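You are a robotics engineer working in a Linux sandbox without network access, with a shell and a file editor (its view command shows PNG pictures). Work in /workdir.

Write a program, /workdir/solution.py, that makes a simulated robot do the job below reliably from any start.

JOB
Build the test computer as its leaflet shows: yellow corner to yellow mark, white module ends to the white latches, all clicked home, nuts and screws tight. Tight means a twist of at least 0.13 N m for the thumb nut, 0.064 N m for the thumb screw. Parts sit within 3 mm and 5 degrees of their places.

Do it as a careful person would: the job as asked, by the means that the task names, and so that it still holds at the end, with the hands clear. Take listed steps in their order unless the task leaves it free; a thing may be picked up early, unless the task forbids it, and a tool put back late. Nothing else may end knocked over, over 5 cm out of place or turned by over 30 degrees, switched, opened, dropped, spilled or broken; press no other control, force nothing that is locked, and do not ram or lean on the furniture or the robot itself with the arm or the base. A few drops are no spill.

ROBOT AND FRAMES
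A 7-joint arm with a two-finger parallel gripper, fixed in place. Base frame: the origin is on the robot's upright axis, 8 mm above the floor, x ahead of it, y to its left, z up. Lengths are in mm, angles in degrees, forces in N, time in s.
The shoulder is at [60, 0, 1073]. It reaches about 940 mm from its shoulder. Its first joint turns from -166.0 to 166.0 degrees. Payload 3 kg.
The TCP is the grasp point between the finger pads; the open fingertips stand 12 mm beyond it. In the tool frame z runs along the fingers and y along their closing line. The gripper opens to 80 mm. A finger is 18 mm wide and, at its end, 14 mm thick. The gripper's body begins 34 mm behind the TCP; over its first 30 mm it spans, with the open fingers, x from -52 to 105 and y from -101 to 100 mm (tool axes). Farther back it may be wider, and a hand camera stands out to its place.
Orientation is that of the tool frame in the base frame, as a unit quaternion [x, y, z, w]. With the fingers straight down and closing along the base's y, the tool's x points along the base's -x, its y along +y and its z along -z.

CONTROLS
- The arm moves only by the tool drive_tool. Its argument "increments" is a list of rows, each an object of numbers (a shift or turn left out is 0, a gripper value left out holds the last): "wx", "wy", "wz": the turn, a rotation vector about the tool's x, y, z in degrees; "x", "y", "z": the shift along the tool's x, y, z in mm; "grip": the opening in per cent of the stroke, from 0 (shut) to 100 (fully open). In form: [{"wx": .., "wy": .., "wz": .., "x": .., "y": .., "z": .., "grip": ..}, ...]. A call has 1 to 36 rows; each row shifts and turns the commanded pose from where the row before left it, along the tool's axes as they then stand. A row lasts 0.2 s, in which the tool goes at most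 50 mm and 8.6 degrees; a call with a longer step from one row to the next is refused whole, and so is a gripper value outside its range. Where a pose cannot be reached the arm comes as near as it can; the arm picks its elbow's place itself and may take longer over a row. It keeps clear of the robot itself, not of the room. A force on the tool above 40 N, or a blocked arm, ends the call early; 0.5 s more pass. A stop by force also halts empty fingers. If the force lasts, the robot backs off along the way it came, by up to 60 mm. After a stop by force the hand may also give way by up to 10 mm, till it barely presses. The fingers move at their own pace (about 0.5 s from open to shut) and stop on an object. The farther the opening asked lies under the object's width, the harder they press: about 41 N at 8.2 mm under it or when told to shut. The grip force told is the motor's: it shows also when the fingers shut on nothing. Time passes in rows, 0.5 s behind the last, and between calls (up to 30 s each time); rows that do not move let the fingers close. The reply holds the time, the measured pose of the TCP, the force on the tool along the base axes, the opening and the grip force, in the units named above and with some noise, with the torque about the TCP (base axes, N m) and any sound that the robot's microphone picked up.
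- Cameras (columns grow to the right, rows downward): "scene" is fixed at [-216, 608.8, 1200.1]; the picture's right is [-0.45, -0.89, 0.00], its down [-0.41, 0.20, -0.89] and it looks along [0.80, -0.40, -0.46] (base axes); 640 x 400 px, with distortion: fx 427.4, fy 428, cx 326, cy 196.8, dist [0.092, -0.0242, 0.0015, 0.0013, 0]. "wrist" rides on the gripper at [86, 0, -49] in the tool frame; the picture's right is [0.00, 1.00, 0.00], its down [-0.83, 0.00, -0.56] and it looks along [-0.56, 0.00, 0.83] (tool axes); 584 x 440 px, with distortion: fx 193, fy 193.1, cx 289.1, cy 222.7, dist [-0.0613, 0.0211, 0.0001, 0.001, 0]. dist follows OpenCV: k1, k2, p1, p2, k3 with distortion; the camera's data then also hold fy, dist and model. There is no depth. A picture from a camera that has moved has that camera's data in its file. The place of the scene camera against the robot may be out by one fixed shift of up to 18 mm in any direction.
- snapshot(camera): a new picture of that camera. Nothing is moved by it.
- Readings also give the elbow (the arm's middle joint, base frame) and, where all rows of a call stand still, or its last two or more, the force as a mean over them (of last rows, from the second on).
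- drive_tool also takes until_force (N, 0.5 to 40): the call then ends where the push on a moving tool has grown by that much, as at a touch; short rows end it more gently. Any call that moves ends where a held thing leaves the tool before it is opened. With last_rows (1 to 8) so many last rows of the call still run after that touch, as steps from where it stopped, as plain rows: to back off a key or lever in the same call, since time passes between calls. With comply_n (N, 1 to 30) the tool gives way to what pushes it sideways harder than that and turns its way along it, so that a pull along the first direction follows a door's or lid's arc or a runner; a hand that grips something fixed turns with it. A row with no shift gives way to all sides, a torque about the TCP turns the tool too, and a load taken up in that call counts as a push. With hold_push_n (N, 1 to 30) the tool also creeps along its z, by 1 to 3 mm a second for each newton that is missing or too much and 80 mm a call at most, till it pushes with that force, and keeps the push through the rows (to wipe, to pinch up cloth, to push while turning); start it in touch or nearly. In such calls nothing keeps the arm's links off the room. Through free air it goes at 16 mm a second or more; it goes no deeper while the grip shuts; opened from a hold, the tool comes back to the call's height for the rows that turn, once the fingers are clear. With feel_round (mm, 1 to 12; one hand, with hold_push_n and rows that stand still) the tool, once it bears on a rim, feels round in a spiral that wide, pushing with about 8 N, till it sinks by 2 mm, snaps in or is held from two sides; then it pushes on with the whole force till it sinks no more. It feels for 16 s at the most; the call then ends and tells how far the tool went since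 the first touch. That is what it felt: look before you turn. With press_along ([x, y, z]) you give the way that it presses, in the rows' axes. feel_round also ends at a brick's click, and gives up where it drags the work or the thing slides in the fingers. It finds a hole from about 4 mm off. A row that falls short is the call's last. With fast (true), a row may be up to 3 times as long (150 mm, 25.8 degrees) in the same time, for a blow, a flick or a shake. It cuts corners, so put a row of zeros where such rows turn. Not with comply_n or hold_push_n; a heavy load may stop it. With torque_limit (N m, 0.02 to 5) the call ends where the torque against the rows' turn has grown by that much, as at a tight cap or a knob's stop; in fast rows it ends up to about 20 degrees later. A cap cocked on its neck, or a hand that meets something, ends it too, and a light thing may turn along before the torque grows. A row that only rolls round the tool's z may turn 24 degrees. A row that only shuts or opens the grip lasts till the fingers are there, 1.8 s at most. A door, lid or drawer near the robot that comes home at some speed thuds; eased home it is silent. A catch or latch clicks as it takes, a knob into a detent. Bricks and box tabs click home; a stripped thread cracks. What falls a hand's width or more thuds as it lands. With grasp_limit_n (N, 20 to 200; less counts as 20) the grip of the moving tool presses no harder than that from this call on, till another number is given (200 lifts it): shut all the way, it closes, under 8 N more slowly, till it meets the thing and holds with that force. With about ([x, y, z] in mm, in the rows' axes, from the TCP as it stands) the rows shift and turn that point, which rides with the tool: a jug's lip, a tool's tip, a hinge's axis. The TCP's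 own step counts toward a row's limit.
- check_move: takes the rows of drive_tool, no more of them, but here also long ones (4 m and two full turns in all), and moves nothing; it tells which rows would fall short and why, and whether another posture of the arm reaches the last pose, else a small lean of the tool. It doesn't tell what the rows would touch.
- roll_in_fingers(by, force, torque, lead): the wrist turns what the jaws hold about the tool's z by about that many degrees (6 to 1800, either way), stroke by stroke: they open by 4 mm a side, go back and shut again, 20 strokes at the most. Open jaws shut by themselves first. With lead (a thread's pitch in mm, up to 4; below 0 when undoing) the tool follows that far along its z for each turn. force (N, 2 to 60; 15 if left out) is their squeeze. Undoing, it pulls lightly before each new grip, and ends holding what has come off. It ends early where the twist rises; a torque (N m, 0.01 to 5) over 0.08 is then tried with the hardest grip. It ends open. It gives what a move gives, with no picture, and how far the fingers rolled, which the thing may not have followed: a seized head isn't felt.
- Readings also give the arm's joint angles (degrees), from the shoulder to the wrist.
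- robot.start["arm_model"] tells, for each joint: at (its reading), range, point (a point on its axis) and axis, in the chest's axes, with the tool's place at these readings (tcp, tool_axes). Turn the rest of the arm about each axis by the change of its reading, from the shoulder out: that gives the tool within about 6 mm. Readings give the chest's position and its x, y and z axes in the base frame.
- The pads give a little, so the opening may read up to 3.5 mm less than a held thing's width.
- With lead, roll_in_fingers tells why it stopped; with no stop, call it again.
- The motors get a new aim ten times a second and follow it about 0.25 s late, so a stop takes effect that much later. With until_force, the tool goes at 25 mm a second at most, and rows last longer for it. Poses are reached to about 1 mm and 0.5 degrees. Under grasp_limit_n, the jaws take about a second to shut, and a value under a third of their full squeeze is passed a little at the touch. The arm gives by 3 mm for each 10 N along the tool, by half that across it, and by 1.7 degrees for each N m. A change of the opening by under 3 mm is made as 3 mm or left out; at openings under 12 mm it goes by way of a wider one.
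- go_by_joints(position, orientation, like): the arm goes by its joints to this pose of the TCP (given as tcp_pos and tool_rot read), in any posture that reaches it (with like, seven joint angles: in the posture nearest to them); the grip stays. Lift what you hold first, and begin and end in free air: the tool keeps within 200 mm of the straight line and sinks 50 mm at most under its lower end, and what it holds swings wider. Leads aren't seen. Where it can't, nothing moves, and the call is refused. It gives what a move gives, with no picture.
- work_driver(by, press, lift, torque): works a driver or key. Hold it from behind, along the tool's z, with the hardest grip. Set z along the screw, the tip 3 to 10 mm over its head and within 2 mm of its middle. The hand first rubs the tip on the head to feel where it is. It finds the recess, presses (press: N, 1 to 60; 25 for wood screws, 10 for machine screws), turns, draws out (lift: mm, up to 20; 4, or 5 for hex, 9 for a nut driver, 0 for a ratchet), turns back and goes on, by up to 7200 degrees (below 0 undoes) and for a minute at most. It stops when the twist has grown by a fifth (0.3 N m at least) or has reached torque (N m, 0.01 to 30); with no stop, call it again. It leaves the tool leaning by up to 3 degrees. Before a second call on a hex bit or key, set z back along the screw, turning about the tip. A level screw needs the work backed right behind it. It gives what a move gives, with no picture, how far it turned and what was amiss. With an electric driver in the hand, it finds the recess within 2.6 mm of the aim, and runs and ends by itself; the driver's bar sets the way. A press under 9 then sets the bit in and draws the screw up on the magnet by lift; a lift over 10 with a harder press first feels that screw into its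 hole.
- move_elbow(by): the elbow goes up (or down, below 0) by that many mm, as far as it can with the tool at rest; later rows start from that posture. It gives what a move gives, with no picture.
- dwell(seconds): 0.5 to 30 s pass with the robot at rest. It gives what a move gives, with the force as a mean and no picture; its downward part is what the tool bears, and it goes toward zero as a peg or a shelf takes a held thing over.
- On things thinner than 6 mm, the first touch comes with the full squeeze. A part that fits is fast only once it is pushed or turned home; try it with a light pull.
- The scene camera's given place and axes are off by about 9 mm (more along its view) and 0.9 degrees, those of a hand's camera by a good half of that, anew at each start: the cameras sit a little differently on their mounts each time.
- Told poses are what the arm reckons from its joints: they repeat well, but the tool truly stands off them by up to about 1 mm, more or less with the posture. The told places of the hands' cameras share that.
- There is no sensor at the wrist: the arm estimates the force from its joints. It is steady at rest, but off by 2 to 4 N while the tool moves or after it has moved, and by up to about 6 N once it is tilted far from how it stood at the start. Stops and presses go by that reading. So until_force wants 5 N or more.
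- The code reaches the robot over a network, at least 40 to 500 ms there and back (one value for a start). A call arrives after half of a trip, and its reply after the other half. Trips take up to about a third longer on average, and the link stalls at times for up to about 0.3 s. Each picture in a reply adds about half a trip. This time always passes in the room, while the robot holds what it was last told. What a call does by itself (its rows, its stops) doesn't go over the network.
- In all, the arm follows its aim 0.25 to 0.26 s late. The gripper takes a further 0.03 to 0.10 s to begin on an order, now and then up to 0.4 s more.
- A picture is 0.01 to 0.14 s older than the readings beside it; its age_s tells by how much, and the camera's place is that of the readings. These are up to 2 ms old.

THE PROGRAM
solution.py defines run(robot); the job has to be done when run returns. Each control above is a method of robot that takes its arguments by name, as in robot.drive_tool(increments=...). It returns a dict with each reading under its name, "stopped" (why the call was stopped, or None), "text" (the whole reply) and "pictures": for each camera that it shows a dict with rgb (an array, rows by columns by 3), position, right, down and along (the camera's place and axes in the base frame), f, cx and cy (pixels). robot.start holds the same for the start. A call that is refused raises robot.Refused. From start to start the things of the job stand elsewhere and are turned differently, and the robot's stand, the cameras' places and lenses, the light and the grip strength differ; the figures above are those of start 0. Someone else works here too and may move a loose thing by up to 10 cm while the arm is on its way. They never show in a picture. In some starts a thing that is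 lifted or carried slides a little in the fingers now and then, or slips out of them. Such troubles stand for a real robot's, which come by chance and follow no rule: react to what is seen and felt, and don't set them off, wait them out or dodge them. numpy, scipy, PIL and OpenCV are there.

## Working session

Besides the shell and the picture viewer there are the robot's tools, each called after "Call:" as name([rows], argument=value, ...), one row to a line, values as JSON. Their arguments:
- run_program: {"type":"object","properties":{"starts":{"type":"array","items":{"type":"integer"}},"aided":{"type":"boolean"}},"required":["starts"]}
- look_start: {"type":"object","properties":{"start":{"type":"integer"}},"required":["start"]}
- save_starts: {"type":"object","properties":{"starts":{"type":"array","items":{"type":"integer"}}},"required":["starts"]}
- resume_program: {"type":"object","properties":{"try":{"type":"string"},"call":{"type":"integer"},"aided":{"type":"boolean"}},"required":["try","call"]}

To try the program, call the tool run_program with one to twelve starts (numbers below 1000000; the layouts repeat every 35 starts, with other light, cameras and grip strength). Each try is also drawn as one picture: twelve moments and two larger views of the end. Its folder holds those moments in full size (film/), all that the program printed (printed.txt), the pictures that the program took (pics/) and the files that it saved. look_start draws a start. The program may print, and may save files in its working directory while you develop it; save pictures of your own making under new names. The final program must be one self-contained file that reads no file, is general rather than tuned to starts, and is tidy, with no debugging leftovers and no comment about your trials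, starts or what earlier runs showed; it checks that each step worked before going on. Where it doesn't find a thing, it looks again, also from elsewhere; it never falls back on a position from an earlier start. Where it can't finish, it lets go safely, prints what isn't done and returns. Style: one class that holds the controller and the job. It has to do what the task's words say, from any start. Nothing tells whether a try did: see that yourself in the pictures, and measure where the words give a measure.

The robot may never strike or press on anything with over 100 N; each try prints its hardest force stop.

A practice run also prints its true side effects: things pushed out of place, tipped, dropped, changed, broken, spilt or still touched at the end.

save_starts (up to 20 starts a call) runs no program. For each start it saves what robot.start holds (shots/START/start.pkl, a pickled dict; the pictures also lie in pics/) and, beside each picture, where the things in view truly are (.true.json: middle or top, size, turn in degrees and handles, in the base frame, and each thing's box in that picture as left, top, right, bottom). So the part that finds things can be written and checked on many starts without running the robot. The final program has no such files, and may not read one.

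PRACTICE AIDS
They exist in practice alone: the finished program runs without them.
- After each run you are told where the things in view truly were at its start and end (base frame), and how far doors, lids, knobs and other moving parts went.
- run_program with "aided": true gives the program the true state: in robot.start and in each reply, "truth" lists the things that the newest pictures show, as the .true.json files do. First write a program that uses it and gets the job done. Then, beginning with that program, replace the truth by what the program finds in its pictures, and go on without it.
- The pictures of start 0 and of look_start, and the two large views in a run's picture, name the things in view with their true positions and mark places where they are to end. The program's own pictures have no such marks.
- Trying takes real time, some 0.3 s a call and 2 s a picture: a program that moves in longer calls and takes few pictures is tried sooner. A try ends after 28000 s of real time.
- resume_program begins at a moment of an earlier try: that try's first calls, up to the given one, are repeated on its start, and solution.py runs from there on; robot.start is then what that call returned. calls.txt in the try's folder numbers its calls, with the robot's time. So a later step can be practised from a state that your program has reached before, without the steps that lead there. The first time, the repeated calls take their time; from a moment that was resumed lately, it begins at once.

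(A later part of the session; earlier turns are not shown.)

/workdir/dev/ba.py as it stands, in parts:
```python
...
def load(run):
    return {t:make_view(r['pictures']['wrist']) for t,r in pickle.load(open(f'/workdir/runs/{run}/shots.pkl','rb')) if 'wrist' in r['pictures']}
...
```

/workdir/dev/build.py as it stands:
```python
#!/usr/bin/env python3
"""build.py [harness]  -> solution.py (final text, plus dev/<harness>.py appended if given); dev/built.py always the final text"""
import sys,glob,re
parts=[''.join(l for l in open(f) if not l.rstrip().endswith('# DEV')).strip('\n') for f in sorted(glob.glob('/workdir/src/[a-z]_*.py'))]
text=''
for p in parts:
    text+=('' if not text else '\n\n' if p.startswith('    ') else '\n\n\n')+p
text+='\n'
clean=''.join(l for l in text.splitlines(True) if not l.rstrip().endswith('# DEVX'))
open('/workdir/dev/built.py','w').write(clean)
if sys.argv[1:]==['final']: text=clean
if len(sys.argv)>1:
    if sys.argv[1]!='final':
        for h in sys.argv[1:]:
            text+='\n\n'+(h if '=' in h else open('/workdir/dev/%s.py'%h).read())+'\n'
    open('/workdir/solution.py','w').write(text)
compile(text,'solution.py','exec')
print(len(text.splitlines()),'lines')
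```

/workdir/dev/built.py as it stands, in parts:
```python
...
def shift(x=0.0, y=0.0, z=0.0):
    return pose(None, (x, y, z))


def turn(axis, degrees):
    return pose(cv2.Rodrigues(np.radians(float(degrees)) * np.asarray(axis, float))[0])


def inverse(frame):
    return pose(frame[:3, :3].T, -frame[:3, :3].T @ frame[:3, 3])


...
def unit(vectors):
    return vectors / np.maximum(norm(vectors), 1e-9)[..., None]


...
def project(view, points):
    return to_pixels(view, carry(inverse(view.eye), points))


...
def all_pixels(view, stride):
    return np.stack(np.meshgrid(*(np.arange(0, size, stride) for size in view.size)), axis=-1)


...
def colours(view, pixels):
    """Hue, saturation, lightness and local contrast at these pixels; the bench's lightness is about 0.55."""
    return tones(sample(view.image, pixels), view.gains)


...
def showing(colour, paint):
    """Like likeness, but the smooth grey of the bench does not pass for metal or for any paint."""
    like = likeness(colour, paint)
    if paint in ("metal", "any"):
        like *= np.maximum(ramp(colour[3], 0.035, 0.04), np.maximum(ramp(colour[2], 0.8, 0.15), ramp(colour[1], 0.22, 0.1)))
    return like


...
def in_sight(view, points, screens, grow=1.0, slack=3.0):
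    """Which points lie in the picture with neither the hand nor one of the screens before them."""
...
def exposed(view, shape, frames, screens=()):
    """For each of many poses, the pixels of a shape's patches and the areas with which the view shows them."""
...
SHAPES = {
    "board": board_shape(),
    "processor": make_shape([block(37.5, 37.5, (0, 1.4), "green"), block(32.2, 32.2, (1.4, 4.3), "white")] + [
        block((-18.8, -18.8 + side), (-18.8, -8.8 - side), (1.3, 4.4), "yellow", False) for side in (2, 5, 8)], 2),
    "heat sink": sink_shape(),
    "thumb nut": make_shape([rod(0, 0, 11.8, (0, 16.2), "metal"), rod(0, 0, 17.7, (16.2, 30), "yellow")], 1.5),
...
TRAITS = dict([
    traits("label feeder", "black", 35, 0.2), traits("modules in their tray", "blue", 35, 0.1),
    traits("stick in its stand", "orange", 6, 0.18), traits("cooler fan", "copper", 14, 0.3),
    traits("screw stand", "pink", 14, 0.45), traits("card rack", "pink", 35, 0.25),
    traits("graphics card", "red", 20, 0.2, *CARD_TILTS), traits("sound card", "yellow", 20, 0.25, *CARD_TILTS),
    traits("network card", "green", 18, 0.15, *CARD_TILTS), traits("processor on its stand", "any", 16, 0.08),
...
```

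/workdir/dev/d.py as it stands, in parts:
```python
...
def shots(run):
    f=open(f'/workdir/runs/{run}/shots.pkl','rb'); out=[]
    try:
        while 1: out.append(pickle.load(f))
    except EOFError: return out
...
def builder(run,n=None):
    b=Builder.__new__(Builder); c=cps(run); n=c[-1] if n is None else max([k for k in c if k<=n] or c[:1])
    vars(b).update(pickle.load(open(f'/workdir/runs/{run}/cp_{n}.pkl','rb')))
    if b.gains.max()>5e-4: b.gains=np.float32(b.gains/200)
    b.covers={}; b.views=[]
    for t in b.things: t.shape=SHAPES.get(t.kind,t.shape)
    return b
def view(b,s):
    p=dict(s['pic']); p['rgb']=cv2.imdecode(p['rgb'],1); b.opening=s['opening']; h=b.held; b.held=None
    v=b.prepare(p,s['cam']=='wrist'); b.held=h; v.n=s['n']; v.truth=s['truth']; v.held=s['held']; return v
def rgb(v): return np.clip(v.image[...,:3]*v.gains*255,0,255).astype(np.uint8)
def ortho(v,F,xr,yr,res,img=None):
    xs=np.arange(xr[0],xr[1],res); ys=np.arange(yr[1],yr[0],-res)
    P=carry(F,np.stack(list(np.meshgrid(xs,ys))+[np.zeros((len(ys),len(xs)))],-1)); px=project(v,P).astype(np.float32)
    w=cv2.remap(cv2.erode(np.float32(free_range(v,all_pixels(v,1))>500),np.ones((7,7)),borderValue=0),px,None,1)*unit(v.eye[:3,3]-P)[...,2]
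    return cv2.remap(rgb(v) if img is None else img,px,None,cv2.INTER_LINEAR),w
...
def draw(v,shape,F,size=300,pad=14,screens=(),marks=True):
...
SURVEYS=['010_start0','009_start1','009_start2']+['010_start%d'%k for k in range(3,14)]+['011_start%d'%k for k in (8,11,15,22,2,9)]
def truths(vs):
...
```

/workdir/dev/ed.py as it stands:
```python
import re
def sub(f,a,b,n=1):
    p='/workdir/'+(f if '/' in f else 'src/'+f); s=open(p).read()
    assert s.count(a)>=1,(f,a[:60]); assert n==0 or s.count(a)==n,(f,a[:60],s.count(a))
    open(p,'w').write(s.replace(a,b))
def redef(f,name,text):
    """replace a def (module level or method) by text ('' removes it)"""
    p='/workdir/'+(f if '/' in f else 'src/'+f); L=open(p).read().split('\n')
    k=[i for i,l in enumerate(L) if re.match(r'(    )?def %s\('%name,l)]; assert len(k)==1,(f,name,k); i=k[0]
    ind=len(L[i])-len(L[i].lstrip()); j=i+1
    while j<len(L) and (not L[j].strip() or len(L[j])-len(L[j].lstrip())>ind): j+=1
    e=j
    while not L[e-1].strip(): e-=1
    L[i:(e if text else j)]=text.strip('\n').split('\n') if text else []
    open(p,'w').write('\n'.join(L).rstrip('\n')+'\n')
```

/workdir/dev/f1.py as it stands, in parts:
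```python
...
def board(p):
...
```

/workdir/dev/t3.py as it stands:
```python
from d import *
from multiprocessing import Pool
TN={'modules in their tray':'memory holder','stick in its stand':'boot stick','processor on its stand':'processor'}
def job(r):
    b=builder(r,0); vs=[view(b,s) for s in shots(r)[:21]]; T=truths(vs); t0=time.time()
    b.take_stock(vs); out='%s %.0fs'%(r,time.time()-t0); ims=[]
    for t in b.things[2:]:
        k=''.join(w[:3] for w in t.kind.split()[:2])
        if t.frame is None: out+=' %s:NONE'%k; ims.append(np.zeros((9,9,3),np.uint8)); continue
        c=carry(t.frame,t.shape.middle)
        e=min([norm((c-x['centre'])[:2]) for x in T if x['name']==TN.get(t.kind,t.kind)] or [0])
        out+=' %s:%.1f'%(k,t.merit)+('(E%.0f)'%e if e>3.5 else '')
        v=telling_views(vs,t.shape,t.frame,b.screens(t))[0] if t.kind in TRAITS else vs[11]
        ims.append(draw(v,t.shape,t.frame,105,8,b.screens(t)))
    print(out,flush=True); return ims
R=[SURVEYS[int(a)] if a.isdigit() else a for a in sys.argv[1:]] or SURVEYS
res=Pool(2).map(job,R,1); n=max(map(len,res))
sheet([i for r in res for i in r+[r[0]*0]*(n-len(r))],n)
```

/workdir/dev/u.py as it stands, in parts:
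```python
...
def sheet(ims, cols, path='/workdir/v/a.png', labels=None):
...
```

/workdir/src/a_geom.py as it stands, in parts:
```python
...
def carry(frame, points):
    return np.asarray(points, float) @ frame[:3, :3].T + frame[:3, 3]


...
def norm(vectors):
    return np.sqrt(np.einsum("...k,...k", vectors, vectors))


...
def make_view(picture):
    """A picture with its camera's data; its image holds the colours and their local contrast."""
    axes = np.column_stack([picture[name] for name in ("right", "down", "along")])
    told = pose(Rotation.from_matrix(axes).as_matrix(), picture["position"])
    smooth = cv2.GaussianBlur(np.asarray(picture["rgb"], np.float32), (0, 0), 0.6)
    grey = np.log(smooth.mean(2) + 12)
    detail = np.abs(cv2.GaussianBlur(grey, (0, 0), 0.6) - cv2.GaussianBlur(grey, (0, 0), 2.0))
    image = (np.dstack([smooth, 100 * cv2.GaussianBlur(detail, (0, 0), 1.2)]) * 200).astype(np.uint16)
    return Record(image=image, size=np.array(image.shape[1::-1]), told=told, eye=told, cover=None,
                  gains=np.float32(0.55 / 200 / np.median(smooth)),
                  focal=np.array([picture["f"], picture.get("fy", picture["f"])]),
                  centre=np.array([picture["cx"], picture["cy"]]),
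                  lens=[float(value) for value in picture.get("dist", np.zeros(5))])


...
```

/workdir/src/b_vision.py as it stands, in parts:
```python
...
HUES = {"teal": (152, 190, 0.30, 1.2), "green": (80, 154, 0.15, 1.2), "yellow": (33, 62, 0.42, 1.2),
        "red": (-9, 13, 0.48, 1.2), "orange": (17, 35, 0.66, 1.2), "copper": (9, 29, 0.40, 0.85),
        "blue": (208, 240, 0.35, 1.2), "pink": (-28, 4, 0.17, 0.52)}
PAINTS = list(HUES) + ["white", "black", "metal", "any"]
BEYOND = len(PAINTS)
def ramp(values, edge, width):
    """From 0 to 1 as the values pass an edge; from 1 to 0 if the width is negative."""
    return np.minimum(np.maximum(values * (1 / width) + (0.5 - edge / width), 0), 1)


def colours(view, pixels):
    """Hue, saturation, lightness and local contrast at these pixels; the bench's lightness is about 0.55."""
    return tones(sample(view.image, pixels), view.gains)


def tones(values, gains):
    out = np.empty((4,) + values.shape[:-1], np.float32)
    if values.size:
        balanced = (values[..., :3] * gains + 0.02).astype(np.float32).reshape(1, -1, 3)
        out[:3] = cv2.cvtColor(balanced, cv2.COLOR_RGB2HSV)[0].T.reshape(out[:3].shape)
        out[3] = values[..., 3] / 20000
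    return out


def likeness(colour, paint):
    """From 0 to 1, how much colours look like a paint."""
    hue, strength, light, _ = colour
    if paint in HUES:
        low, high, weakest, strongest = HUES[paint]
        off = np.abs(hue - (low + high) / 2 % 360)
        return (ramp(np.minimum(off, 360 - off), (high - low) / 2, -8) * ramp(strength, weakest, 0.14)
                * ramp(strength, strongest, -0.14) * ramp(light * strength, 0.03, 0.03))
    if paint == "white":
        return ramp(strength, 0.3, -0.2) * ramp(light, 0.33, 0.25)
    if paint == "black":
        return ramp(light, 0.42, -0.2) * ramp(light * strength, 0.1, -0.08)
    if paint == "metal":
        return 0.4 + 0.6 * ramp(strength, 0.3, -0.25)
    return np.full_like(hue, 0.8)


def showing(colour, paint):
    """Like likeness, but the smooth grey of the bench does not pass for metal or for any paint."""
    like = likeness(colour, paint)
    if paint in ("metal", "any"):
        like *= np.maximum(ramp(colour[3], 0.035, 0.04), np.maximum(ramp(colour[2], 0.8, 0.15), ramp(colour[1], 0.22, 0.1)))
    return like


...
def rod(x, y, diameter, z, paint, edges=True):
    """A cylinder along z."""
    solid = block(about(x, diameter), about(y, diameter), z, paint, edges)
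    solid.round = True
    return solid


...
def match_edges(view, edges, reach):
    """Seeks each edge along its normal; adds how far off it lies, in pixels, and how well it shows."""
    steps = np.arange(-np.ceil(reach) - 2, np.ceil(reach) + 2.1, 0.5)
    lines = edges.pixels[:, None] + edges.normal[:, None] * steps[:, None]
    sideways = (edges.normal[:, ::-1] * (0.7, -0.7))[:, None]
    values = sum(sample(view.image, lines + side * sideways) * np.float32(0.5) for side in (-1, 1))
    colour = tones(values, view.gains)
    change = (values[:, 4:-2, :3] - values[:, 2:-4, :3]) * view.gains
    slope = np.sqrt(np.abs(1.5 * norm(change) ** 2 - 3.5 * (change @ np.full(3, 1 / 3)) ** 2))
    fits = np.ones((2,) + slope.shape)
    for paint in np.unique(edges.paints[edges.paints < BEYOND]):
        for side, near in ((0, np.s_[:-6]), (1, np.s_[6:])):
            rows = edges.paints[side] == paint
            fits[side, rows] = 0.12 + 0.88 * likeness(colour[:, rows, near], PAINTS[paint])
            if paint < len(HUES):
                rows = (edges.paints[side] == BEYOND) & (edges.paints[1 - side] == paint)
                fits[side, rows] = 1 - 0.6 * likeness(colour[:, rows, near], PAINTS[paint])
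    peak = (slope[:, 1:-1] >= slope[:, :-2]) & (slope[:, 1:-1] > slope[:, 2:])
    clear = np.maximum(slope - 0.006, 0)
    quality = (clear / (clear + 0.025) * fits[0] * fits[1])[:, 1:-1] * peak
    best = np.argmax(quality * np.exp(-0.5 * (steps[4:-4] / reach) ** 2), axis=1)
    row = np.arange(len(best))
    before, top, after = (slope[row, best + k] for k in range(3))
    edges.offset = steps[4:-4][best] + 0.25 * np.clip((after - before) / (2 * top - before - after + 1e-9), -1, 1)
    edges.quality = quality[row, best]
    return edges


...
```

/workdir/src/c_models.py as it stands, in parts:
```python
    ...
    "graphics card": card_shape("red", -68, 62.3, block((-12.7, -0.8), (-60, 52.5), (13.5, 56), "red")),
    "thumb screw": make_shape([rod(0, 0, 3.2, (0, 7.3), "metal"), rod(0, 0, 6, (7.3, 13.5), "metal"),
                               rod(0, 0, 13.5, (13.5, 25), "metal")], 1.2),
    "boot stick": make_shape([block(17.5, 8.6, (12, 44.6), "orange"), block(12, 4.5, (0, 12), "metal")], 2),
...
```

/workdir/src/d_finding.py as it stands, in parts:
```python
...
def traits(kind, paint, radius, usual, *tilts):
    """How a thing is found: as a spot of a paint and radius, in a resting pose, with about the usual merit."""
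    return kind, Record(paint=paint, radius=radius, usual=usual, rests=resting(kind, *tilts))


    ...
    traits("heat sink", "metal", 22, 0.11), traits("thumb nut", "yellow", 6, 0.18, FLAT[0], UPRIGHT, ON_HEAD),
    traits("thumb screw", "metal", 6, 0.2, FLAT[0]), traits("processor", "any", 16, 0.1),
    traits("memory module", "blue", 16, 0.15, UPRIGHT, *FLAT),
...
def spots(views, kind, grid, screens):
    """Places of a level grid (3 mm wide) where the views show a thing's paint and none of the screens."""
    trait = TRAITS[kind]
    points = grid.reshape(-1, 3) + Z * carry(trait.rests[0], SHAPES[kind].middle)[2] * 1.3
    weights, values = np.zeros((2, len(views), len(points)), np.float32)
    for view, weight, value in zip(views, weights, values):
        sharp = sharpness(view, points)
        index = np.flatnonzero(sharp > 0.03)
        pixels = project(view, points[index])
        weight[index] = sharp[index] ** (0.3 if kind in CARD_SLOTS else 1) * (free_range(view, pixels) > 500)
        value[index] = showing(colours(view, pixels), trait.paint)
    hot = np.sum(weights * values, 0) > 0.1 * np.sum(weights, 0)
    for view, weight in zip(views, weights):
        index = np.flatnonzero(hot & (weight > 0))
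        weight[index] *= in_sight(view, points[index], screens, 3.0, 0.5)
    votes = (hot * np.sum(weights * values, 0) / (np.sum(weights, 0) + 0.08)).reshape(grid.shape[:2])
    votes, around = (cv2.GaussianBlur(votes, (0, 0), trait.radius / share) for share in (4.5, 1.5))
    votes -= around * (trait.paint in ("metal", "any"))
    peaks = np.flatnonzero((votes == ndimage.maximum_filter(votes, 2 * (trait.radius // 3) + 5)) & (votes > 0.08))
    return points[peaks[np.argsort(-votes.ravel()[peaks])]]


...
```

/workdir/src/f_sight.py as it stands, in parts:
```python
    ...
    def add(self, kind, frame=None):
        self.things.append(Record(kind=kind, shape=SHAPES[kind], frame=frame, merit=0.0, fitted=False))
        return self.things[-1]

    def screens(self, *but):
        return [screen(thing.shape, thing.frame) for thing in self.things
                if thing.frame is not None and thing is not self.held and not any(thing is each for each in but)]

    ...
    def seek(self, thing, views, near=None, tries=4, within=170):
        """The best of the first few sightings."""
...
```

View /workdir/v/a.png

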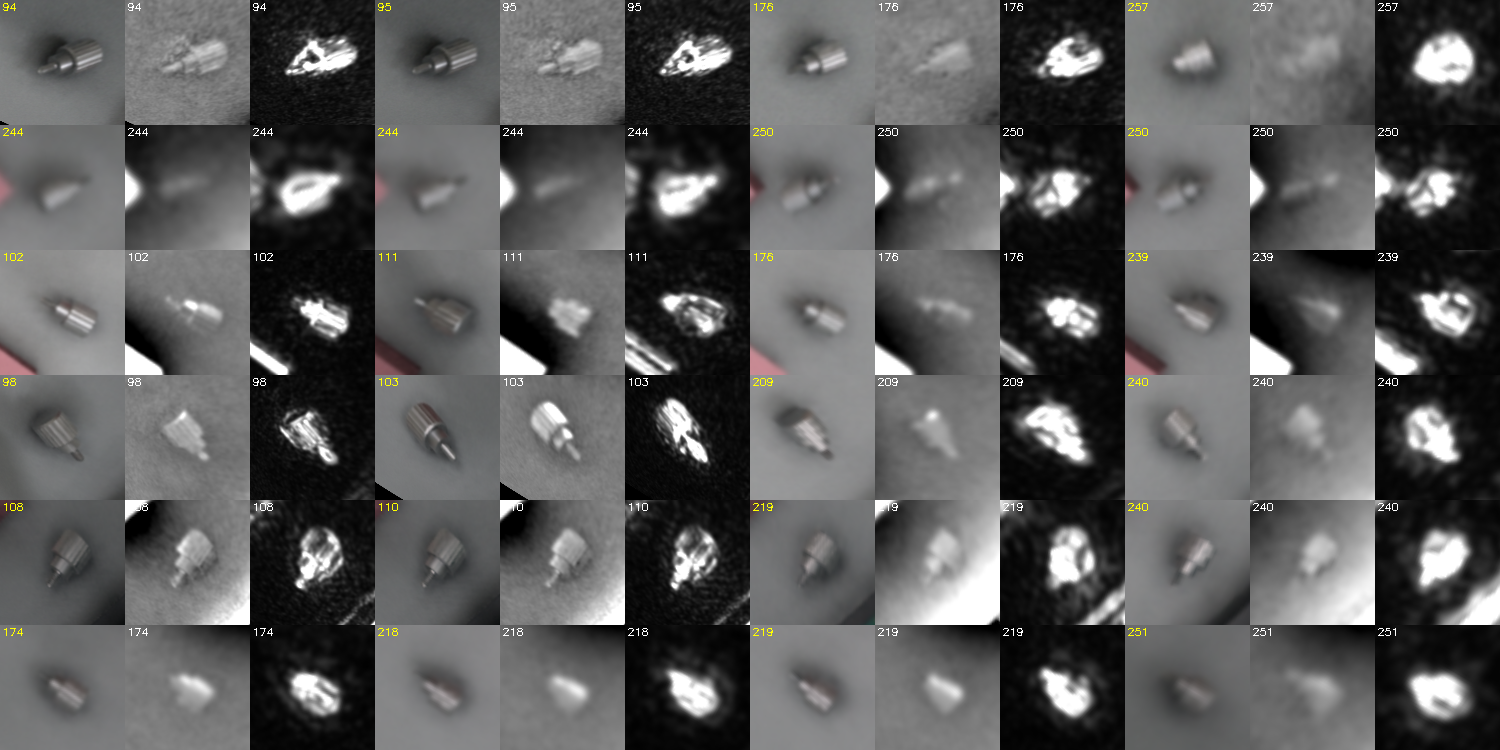

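```bash
cd /workdir && export OMP_NUM_THREADS=1 OPENBLAS_NUM_THREADS=1 && python3 - <<'E'
import sys; sys.path[:0]=['/workdir/dev']
from ed import *
A='a_geom.py'; V='b_vision.py'; F='d_finding.py'
sub(A,'its image holds the colours and their local contrast.','its image holds the colours, their local contrast and their warmth.')
sub(A,'''    image = (np.dstack([smooth, 100 * cv2.GaussianBlur(detail, (0, 0), 1.2)]) * 200).astype(np.uint16)
''','''    warmth = np.clip(128 + 400 * cv2.GaussianBlur(np.log(smooth + 4) @ (1, -0.5, -0.5), (0, 0), 0.8), 0, 255)
    warmth += 128.0 - cv2.medianBlur(np.uint8(warmth + 0.5), 75)
    layers = np.dstack([smooth, 100 * cv2.GaussianBlur(detail, (0, 0), 1.2), np.clip(warmth, 0, 255)])
    image = (layers * 200).astype(np.uint16)
''')
sub(V,'PAINTS = list(HUES) + ["white"','PAINTS = list(HUES) + ["nickel", "white"')
sub(V,'lightness and local contrast at','lightness, contrast and warmth at')
sub(V,'np.empty((4,)','np.empty((5,)')
sub(V,'out[3] = values[..., 3] / 20000','out[3], out[4] = values[..., 3] / 20000, values[..., 4] / 80000 - 0.32')
sub(V,'hue, strength, light, _ = colour','hue, strength, light, _, warmth = colour')
sub(V,'''    if paint == "white":''','''    if paint == "nickel":
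        return ramp(warmth, 0.02, 0.025) * ramp(strength, 0.24, -0.12) * ramp(light, 0.13, 0.08)
    if paint == "white":''')
sub(V,'''    slope = np.sqrt(np.abs(1.5 * norm(change) ** 2 - 3.5 * (change @ np.full(3, 1 / 3)) ** 2))
''','''    slope = np.sqrt(np.abs(1.5 * norm(change) ** 2 - 3.5 * (change @ np.full(3, 1 / 3)) ** 2))
    slope *= 0.7 / (0.2 + colour[2].mean(1, keepdims=True))
    warm = np.any(edges.paints == PAINTS.index("nickel"), axis=0) & ~edges.crease
    slope[warm] = np.hypot(0.5 * slope[warm], 2.5 * (colour[4, warm, 4:-2] - colour[4, warm, 2:-4]))
''')
sub(V,'if paint < len(HUES):','if paint <= len(HUES):')
sub(V,'ramp(colour[3], 0.035, 0.04)','ramp(colour[3], 0.028, 0.034)')
sub('c_models.py','''[rod(0, 0, 3.2, (0, 7.3), "metal"), rod(0, 0, 6, (7.3, 13.5), "metal"),
                               rod(0, 0, 13.5, (13.5, 25), "metal")]''','''[rod(0, 0, 3.2, (0, 7.3), "nickel"), rod(0, 0, 6.4, (7.3, 13.2), "nickel"),
                               rod(0, 0, 13.8, (13.2, 25), "nickel")]''')
sub(F,'traits("thumb screw", "metal"','traits("thumb screw", "nickel"')
sub(F,'(trait.paint in ("metal", "any"))','(trait.paint in ("nickel", "metal", "any"))')
E
python3 dev/build.py; cat > dev/t8.py <<'E'
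from d import *
import re
from multiprocessing import Pool
TN={'stick in its stand':'boot stick','processor on its stand':'processor'}
def job(r):
    b=builder(r); S=shots(r); T=truths([view(b,s) for s in S[:21]]); out={}; seen=[]; ims=[]
    b0=builder(r,0); b.things=[t for t in b.things if t.kind not in('thumb screw','memory module','module tray','processor','processor stand','boot stick','stick stand')]
    for l in open(f'/workdir/runs/{r}/log.txt'):
        m=re.match(r'# (\d+) t=\d+ close ([a-z ]+) ([\d.]+) \[(.*?)\]',l)
        if not m or not any(a in m[2] for a in sys.argv[1:]): continue
        n=int(m[1]); k=m[2]; p=carry(b.board,np.array(m[4].split(),float))
        if sum(kk==k and norm(p-q)<20 for kk,q in seen)>=1: continue
        seen.append((k,p)); vs=[view(b,s) for s in S if n-9<s['n']<=n]
        keep=b.things; b.things=[t for t in keep if t.kind!=k]; t=b.add(k); f=b.seek(t,vs,p,within=70); b.things=keep
        if f.frame is None: out.setdefault(k,[]).append('-'); continue
        c=carry(f.frame,t.shape.middle); e=min([norm((c-x['centre'])[:2]) for x in T if x['name']==TN.get(k,k)] or [0])
        out.setdefault(k,[]).append('%.2f(%.1f)'%(f.merit,e) if e<20 else 'F%.2f'%f.merit)
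        if e<20 or f.merit>0.4: ims+=[draw(v,t.shape,f.frame,110,10) for v in vs[:2]]
    print(r,out,flush=True); return ims
sheet(sum(Pool(2).map(job,['012_start%d'%k for k in (8,11,22,2,9,0)],1),[]),14)
E
python3 dev/t8.py screw sink nut; python3 dev/t3.py 012_start{8,11,22,2,9,0} | cut -c1-220;  python3 dev/t8.py screw sink >/dev/null
```

```text
1400 lines
012_start11 {'screw stand': ['1.38(0.0)'], 'heat sink': ['2.40(0.6)'], 'thumb nut': ['1.43(0.3)', '1.23(0.7)'], 'thumb screw': ['0.28(0.9)', 'F0.24', '-', '-', '0.16(0.5)', '0.11(7.6)', '0.05(2.8)']}
012_start8 {'screw stand': ['1.42(0.0)'], 'heat sink': ['2.40(0.1)'], 'thumb nut': ['1.43(0.5)', '1.52(0.6)'], 'thumb screw': ['0.31(1.2)', '-', '-', 'F0.26', 'F0.06', 'F0.06', '0.41(0.7)', 'F0.17', '-', '0.10(2.5)']}
012_start2 {'screw stand': ['1.50(0.0)'], 'heat sink': ['3.07(0.7)'], 'thumb nut': ['1.54(0.4)', '1.52(1.1)'], 'thumb screw': ['0.25(0.1)', '0.21(3.5)', '-', '-', '0.26(0.7)', 'F0.05']}
012_start22 {'screw stand': ['1.34(0.0)'], 'heat sink': ['1.94(1.3)'], 'thumb nut': ['1.16(0.4)', '1.31(2.0)'], 'thumb screw': ['0.17(1.3)', '0.09(12.9)', '0.11(4.7)', '0.18(3.7)', 'F0.24', 'F0.00', 'F0.01', '-', '-', 'F0.02']}
012_start9 {'screw stand': ['1.28(0.0)'], 'heat sink': ['1.62(0.7)'], 'thumb nut': ['1.57(0.3)', '1.65(0.3)'], 'thumb screw': ['0.05(6.6)', '0.13(1.0)', '0.27(1.6)', '-', 'F0.07', 'F0.03', 'F0.04', 'F0.04', '0.12(1.1)']}
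012_start0 {'screw stand': ['1.44(0.0)'], 'heat sink': ['2.43(0.6)'], 'thumb nut': ['1.52(0.6)', '1.71(0.5)'], 'thumb screw': ['0.32(0.2)', '-', 'F0.11', '-', '-', '0.26(1.1)', '-', '0.35(1.1)', 'F0.11']}
012_start11 16s lea:0.0 labfee:1.2 modin:1.0 stiin:1.3 coofan:1.4 scrsta:1.2 gracar:1.0 carrac:0.4 soucar:1.1 netcar:1.0 proon:1.5 heasin:NONE thunut:1.3 thunut:1.0 thuscr:NONE thuscr:NONE thuscr:NONE
012_start8 21s lea:0.0 labfee:0.9 modin:1.1 stiin:1.3 coofan:1.5 scrsta:1.3 gracar:1.0 carrac:NONE soucar:1.0 netcar:0.7 proon:1.9 heasin:1.5 thunut:1.6 thunut:1.4 thuscr:NONE thuscr:NONE thuscr:NONE
012_start2 20s lea:0.0(E13) labfee:1.0 modin:1.3 stiin:1.3 coofan:1.7 scrsta:1.4 gracar:1.3 carrac:1.9 soucar:2.1 netcar:3.3 proon:1.8 heasin:3.6 thunut:2.0 thunut:0.6(E16) thuscr:NONE thuscr:NONE thuscr:NONE
012_start22 26s lea:0.0 labfee:1.1 modin:0.8 stiin:0.8 coofan:1.3 scrsta:1.2 gracar:0.8 carrac:NONE soucar:0.5 netcar:0.7 proon:1.3 heasin:NONE thunut:1.3 thunut:1.5 thuscr:NONE thuscr:NONE thuscr:NONE
012_start0 18s lea:0.0 labfee:0.6 modin:1.2 stiin:1.4 coofan:1.4 scrsta:1.3 gracar:0.9 carrac:1.1 soucar:1.1 netcar:2.7 proon:2.3 heasin:3.4 thunut:1.9 thunut:1.4 thuscr:NONE thuscr:NONE thuscr:NONE
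012_start9 21s lea:0.0 labfee:1.3 modin:0.9 stiin:0.8 coofan:1.2 scrsta:0.8 gracar:1.4 carrac:2.0 soucar:1.5 netcar:1.9 proon:1.0 heasin:NONE thunut:1.0 thunut:0.8 thuscr:NONE thuscr:NONE thuscr:NONE
```

View /workdir/v/a.png

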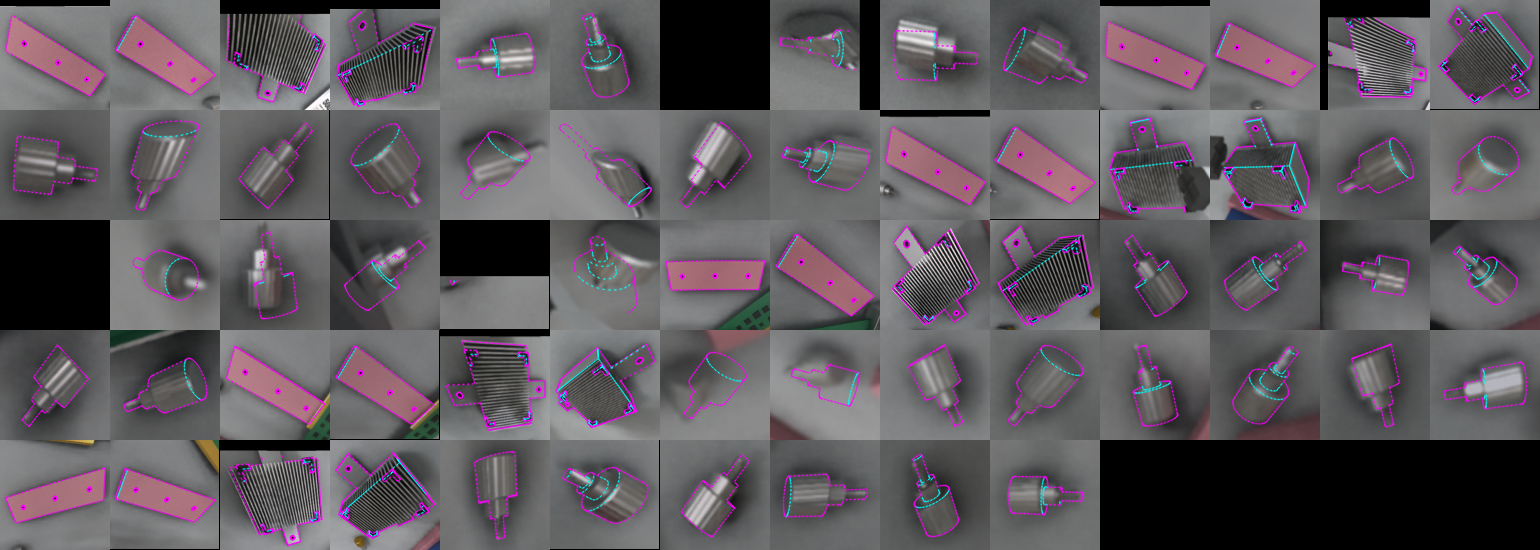

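```bash
cd /workdir && export OMP_NUM_THREADS=1 OPENBLAS_NUM_THREADS=1 && cat > dev/t7.py <<'E'
from d import *
k='thumb screw'; sh=SHAPES[k]; ims=[]
for r in ('012_start8','012_start9','012_start22','012_start0','012_start2','012_start11','010_start3','010_start5','010_start7','010_start12'):
    b=builder(r,60); S=shots(r); V=[view(b,s) for s in S[:21]+S[54:100]]; st={}
    for t in [t for t in truths(V[:21]) if t['name']==k]:
        c=np.array(t['centre']); F=shift(*c[:2],b.bench)@turn(Z,t['yaw']+180)@TRAITS[k].rests[0]
        for v in V:
            if not(in_sight(v,c+np.array([X,-X,Y,-Y])*15,b.screens()[:1]).all() and unit(v.eye[:3,3]-c)[2]>0.75): continue
            px,w=exposed(v,sh,F[None]); D=norm(v.eye[:3,3]-c)
            ring=c+22*np.array([turn(Z,a)[:3,0] for a in range(0,360,10)])
            key='near' if D<150 else 'far'
            if len(st.get(key,[]))<2 and r<'013' and r>'012':
                C=colours(v,all_pixels(v,1))
                for m in (rgb(v),np.uint8(np.clip(128+C[4]*2500,0,255)),np.uint8(255*showing(C,'nickel'))): ims.append(ortho(v,shift(*c),(-28,28),(-28,28),0.5,m)[0])
            st.setdefault(key,[]).append((colours(v,px[w>0.3*w.max()]),colours(v,project(v,ring))))
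    for key,L in st.items():
        on,off=(np.hstack([x[i] for x in L]) for i in (0,1)); q=lambda x:np.round(np.percentile(x*1000,[15,50,85])).astype(int)
        print(r,key,len(L),'warm',q(on[4]),q(off[4]),'contrast',q(on[3]),q(off[3]),'light',q(on[2]),q(off[2]))
sheet(ims,12)
E
python3 dev/t7.py
```

```text
012_start8 far 22 warm [ 0 18 36] [-6 -2  3] contrast [ 37  63 102] [3 5 8] light [332 423 593] [473 515 549]
012_start8 near 19 warm [-3 21 45] [-6 -1  4] contrast [17 35 80] [3 4 6] light [287 365 538] [395 452 501]
012_start9 far 22 warm [-6  9 29] [-6 -2  3] contrast [33 54 79] [ 2  4 10] light [346 432 576] [469 530 578]
012_start9 near 18 warm [-5 19 43] [-6 -1  3] contrast [15 30 60] [2 3 5] light [326 393 519] [409 483 552]
012_start22 far 42 warm [-1 13 38] [-5 -1  6] contrast [28 52 87] [ 2  4 14] light [345 439 582] [401 505 572]
012_start0 far 25 warm [ 2 22 44] [-7 -2  1] contrast [30 60 95] [2 4 8] light [336 415 522] [440 508 557]
012_start0 near 13 warm [ 0 31 59] [-5 -1  3] contrast [16 34 71] [2 3 4] light [279 358 448] [385 446 493]
012_start2 far 25 warm [-11  18  44] [-6 -1  5] contrast [ 37  70 115] [ 3  7 20] light [314 399 553] [356 466 532]
012_start2 near 15 warm [-8 26 58] [-5  0  7] contrast [23 45 80] [2 4 6] light [296 369 474] [323 395 489]
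012_start11 far 22 warm [ 0 18 36] [-3 -1  1] contrast [30 52 86] [2 2 5] light [344 424 587] [466 520 562]
012_start11 near 8 warm [-9 23 42] [-3  0  2] contrast [10 30 83] [1 2 3] light [317 367 491] [414 448 500]
010_start3 far 9 warm [ 3 22 35] [-7 -2  3] contrast [ 42  67 104] [ 3  6 15] light [329 440 637] [446 504 548]
010_start5 far 9 warm [-1 18 34] [-6 -1  3] contrast [37 66 99] [ 2  5 18] light [331 442 564] [430 515 574]
010_start7 far 6 warm [-9 14 46] [-5 -1  2] contrast [35 62 96] [ 2  4 11] light [340 418 599] [489 532 577]
010_start12 far 9 warm [-5 14 29] [-7 -1  5] contrast [32 56 95] [ 3  4 11] light [354 437 587] [495 542 604]
```

View /workdir/v/a.png

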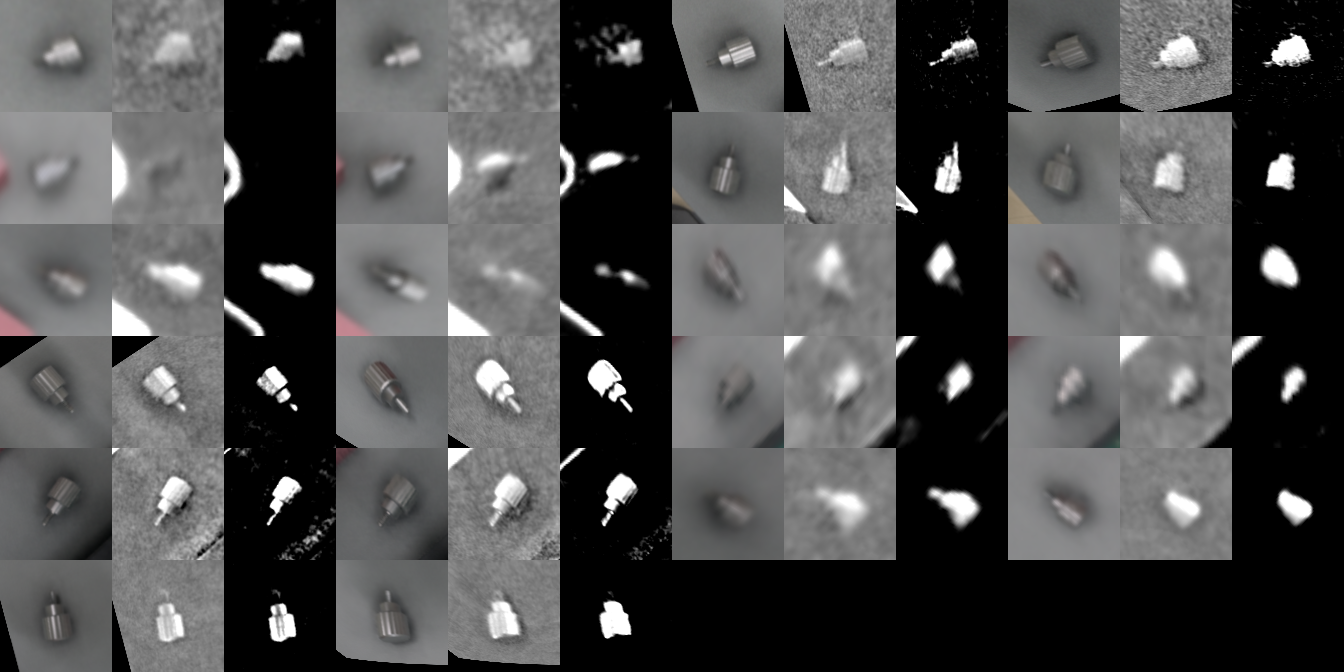

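```bash
cd /workdir && export OMP_NUM_THREADS=1 OPENBLAS_NUM_THREADS=1 && python3 - <<'E'
import sys; sys.path[:0]=['/workdir/dev']
from ed import *
A='a_geom.py'; V='b_vision.py'; F='d_finding.py'
sub(A,'its image holds the colours, their local contrast and their warmth.','its image holds the colours and their local contrast.')
s=open('/workdir/src/'+A).read(); i=s.index('    warmth = np.clip'); j=s.index('    return Record(image=image')
open('/workdir/src/'+A,'w').write(s[:i]+'    image = (np.dstack([smooth, 100 * cv2.GaussianBlur(detail, (0, 0), 1.2)]) * 200).astype(np.uint16)\n'+s[j:])
sub(V,'lightness, contrast and warmth at','lightness and local contrast at')
sub(V,'np.empty((5,)','np.empty((4,)')
sub(V,'out[3], out[4] = values[..., 3] / 20000, values[..., 4] / 80000 - 0.32','out[3] = values[..., 3] / 20000')
sub(V,'hue, strength, light, _, warmth = colour','hue, strength, light, _ = colour')
sub(V,'''        return ramp(warmth, 0.02, 0.025) * ramp(strength, 0.24, -0.12) * ramp(light, 0.13, 0.08)''','''        return ramp(strength, 0.26, -0.16) * ramp(light, 0.17, 0.14)''')
sub(V,'''    slope[warm] = np.hypot(0.5 * slope[warm], 2.5 * (colour[4, warm, 4:-2] - colour[4, warm, 2:-4]))
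''','''    warmth = np.log(values[warm, :, :3] + 800) @ (1, -0.5, -0.5)
    slope[warm] = np.hypot(0.7 * slope[warm], 2.0 * (warmth[:, 4:-2] - warmth[:, 2:-4]))
''')
sub(V,'if paint <= len(HUES):','if paint < len(HUES):')
sub(V,'ramp(colour[3], 0.028, 0.034)','ramp(colour[3], 0.035, 0.04)')
sub(V,'''    if paint in ("metal", "any"):
        like *=''','''    if paint == "nickel":
        like *= ramp(colour[3], 0.018, 0.024)
    if paint in ("metal", "any"):
        like *=''')
sub('dev/t8.py',"'thumb screw','memory module'","'xx','memory module'") if 0 else None
E
python3 dev/build.py; python3 dev/t8.py 'thumb screw';  python3 dev/t3.py 012_start{8,11,22,2,9,0} | cut -c1-17,140-240; python3 - <<'E'
import glob,json,pickle,numpy as np
B=pickle.load(open('/workdir/dev/board.pkl','rb')); D={}
for s in range(35):
    for f in glob.glob(f'/workdir/shots/{s}/pics/*.true.json'):
        j=json.load(open(f)); j=j if isinstance(j,list) else j.get('things',j)
        for t in j:
            if s in B:
                b=np.array(B[s],dtype=object); D.setdefault(t['name'],[]).append((s,t))
print(type(B[0]),B[0]); print({k:len(v) for k,v in D.items()})
for k in D:
    if 'drive' in k or 'lap' in k or 'batt' in k: print(k,[(s,t['size'],t['foot_top_z']) for s,t in D[k][:2]])
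E
```

```text
1400 lines
012_start11 {'thumb screw': ['0.67(1.0)', 'F0.10', '-', 'F0.40', '0.66(0.7)', '0.77(2.0)', '0.66(1.0)']}
012_start8 {'thumb screw': ['1.06(0.6)', 'F0.07', 'F0.07', 'F0.23', 'F0.30', 'F0.09', '0.87(0.8)', 'F0.44', 'F0.09', '0.93(0.6)']}
012_start2 {'thumb screw': ['1.18(0.4)', '1.03(2.3)', 'F0.05', '-', '1.33(0.6)', 'F0.55']}
012_start22 {'thumb screw': ['0.84(1.4)', '0.84(10.3)', '0.78(1.6)', '0.59(0.5)', '0.82(1.1)', 'F0.04', 'F0.30', 'F0.37', 'F0.05', 'F0.29']}
012_start9 {'thumb screw': ['0.80(0.7)', '0.68(1.2)', '0.88(0.9)', 'F0.08', 'F0.34', 'F0.12', 'F0.12', 'F0.66', '0.78(0.3)']}
012_start0 {'thumb screw': ['0.85(0.2)', 'F0.44', '-', 'F0.67', 'F0.15', '1.13(0.7)', '-', '0.76(0.7)', 'F0.56']}
012_start11 11s lONE thunut:1.2 thunut:0.9 thuscr:1.1 thuscr:1.3 thuscr:1.4
012_start8 16s le.1 thunut:1.6 thunut:1.3 thuscr:1.4 thuscr:1.5 thuscr:1.2
012_start2 15s lein:3.0 thunut:1.7 thunut:1.9 thuscr:1.2 thuscr:1.6 thuscr:1.1
012_start22 20s lNONE thunut:1.3 thunut:1.4 thuscr:1.0 thuscr:0.8 thuscr:0.8
012_start0 11s le0 thunut:1.8 thunut:1.3 thuscr:1.7 thuscr:1.2 thuscr:1.2
012_start9 15s leNE thunut:1.0 thunut:0.8 thuscr:1.0 thuscr:1.0 thuscr:1.0Traceback (most recent call last):
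  File "<stdin>", line 7, in <module>
ValueError: The truth value of an array with more than one element is ambiguous. Use a.any() or a.all()
```

```bash
cd /workdir && export OMP_NUM_THREADS=1 OPENBLAS_NUM_THREADS=1 && python3 - <<'E'
import sys; sys.path[:0]=['/workdir/dev']
from d import *
import json
D={}
for r in SURVEYS[:14]+['012_start%d'%k for k in (8,11,22,2,9,0)]:
    b=builder(r,0); seen=set()
    for s in shots(r):
        for t in s['truth'] or []:
            key=t['name'],tuple(np.round(np.array(t['centre'])/20))
            if key not in seen: seen.add(key); D.setdefault(t['name'],[]).append((*carry(inverse(b.board),t['centre'])[:2],t['foot_top_z'][1]-b.bench,max(t['size'])))
for k,v in D.items():
    v=np.array(v); print(k,len(v),'x',v[:,0].min().round(),v[:,0].max().round(),'y',v[:,1].min().round(),v[:,1].max().round(),'top',v[:,2].max().round(),'size',v[:,3].max())
E
```

```text
processor 20 x 214.0 286.0 y -144.0 -9.0 top 19.0 size 38.0
heat sink 20 x 383.0 426.0 y 10.0 229.0 top 42.0 size 124.0
thumb nut 40 x -10.0 498.0 y -177.0 259.0 top 19.0 size 30.0
cooler fan 20 x 273.0 465.0 y -111.0 28.0 top 17.0 size 60.0
long memory module 80 x 199.0 301.0 y 1.0 132.0 top 45.0 size 133.0
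graphics card 20 x -302.0 -189.0 y -172.0 185.0 top 76.0 size 168.0
network card 21 x -375.0 -186.0 y -164.0 164.0 top 78.0 size 147.0
sound card 20 x -367.0 -257.0 y 20.0 274.0 top 77.0 size 157.0
thumb screw 60 x -411.0 28.0 y -174.0 232.0 top 15.0 size 25.0
boot stick 20 x 245.0 376.0 y -147.0 -8.0 top 51.0 size 45.0
mainboard test frame 2 x -0.0 -0.0 y 8.0 8.0 top 93.0 size 330.0
pink screw stand 2 x -290.0 -290.0 y -80.0 -80.0 top 12.0 size 108.0
label 2 x -471.0 -470.0 y 30.0 30.0 top 77.0 size 90.0
label feeder 2 x -470.0 -470.0 y 76.0 76.0 top 76.0 size 120.0
card holder 2 x -291.0 -291.0 y 64.0 64.0 top 20.0 size 135.0
leaflet 2 x -1.0 -0.0 y 353.0 353.0 top 266.0 size 420.0
memory holder 1 x 255.0 255.0 y 80.0 80.0 top 13.0 size 145.0
processor rest 2 x 229.0 229.0 y -120.0 -120.0 top 14.0 size 44.0
stick holder 1 x 330.0 330.0 y -130.0 -130.0 top 15.0 size 40.0
flat battery pack 1 x 590.0 590.0 y -123.0 -123.0 top 18.0 size 130.0
modular optical drive 1 x 601.0 601.0 y 46.0 46.0 top 43.0 size 146.0
```

```bash
cd /workdir && export OMP_NUM_THREADS=1 OPENBLAS_NUM_THREADS=1 && python3 - <<'E'
import sys; sys.path[:0]=['/workdir/dev']
from d import *
r='012_start2'; b=builder(r,0); ims=[]; L=[]
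for s in shots(r):
    p=carry(inverse(b.board),s['pic']['position'])
    if p[0]>400:
        v=view(b,s); t=carry(inverse(b.board),v.tool[:3,3]); ims.append(cv2.resize(rgb(v),None,fx=.55,fy=.55,interpolation=cv2.INTER_AREA)); L.append('%d %s'%(s['n'],np.round(t)))
print(len(ims)); k=np.linspace(0,len(ims)-1,10).astype(int)
sheet([ims[i] for i in k],5,labels=[L[i] for i in k])
E
```

```text
37
```

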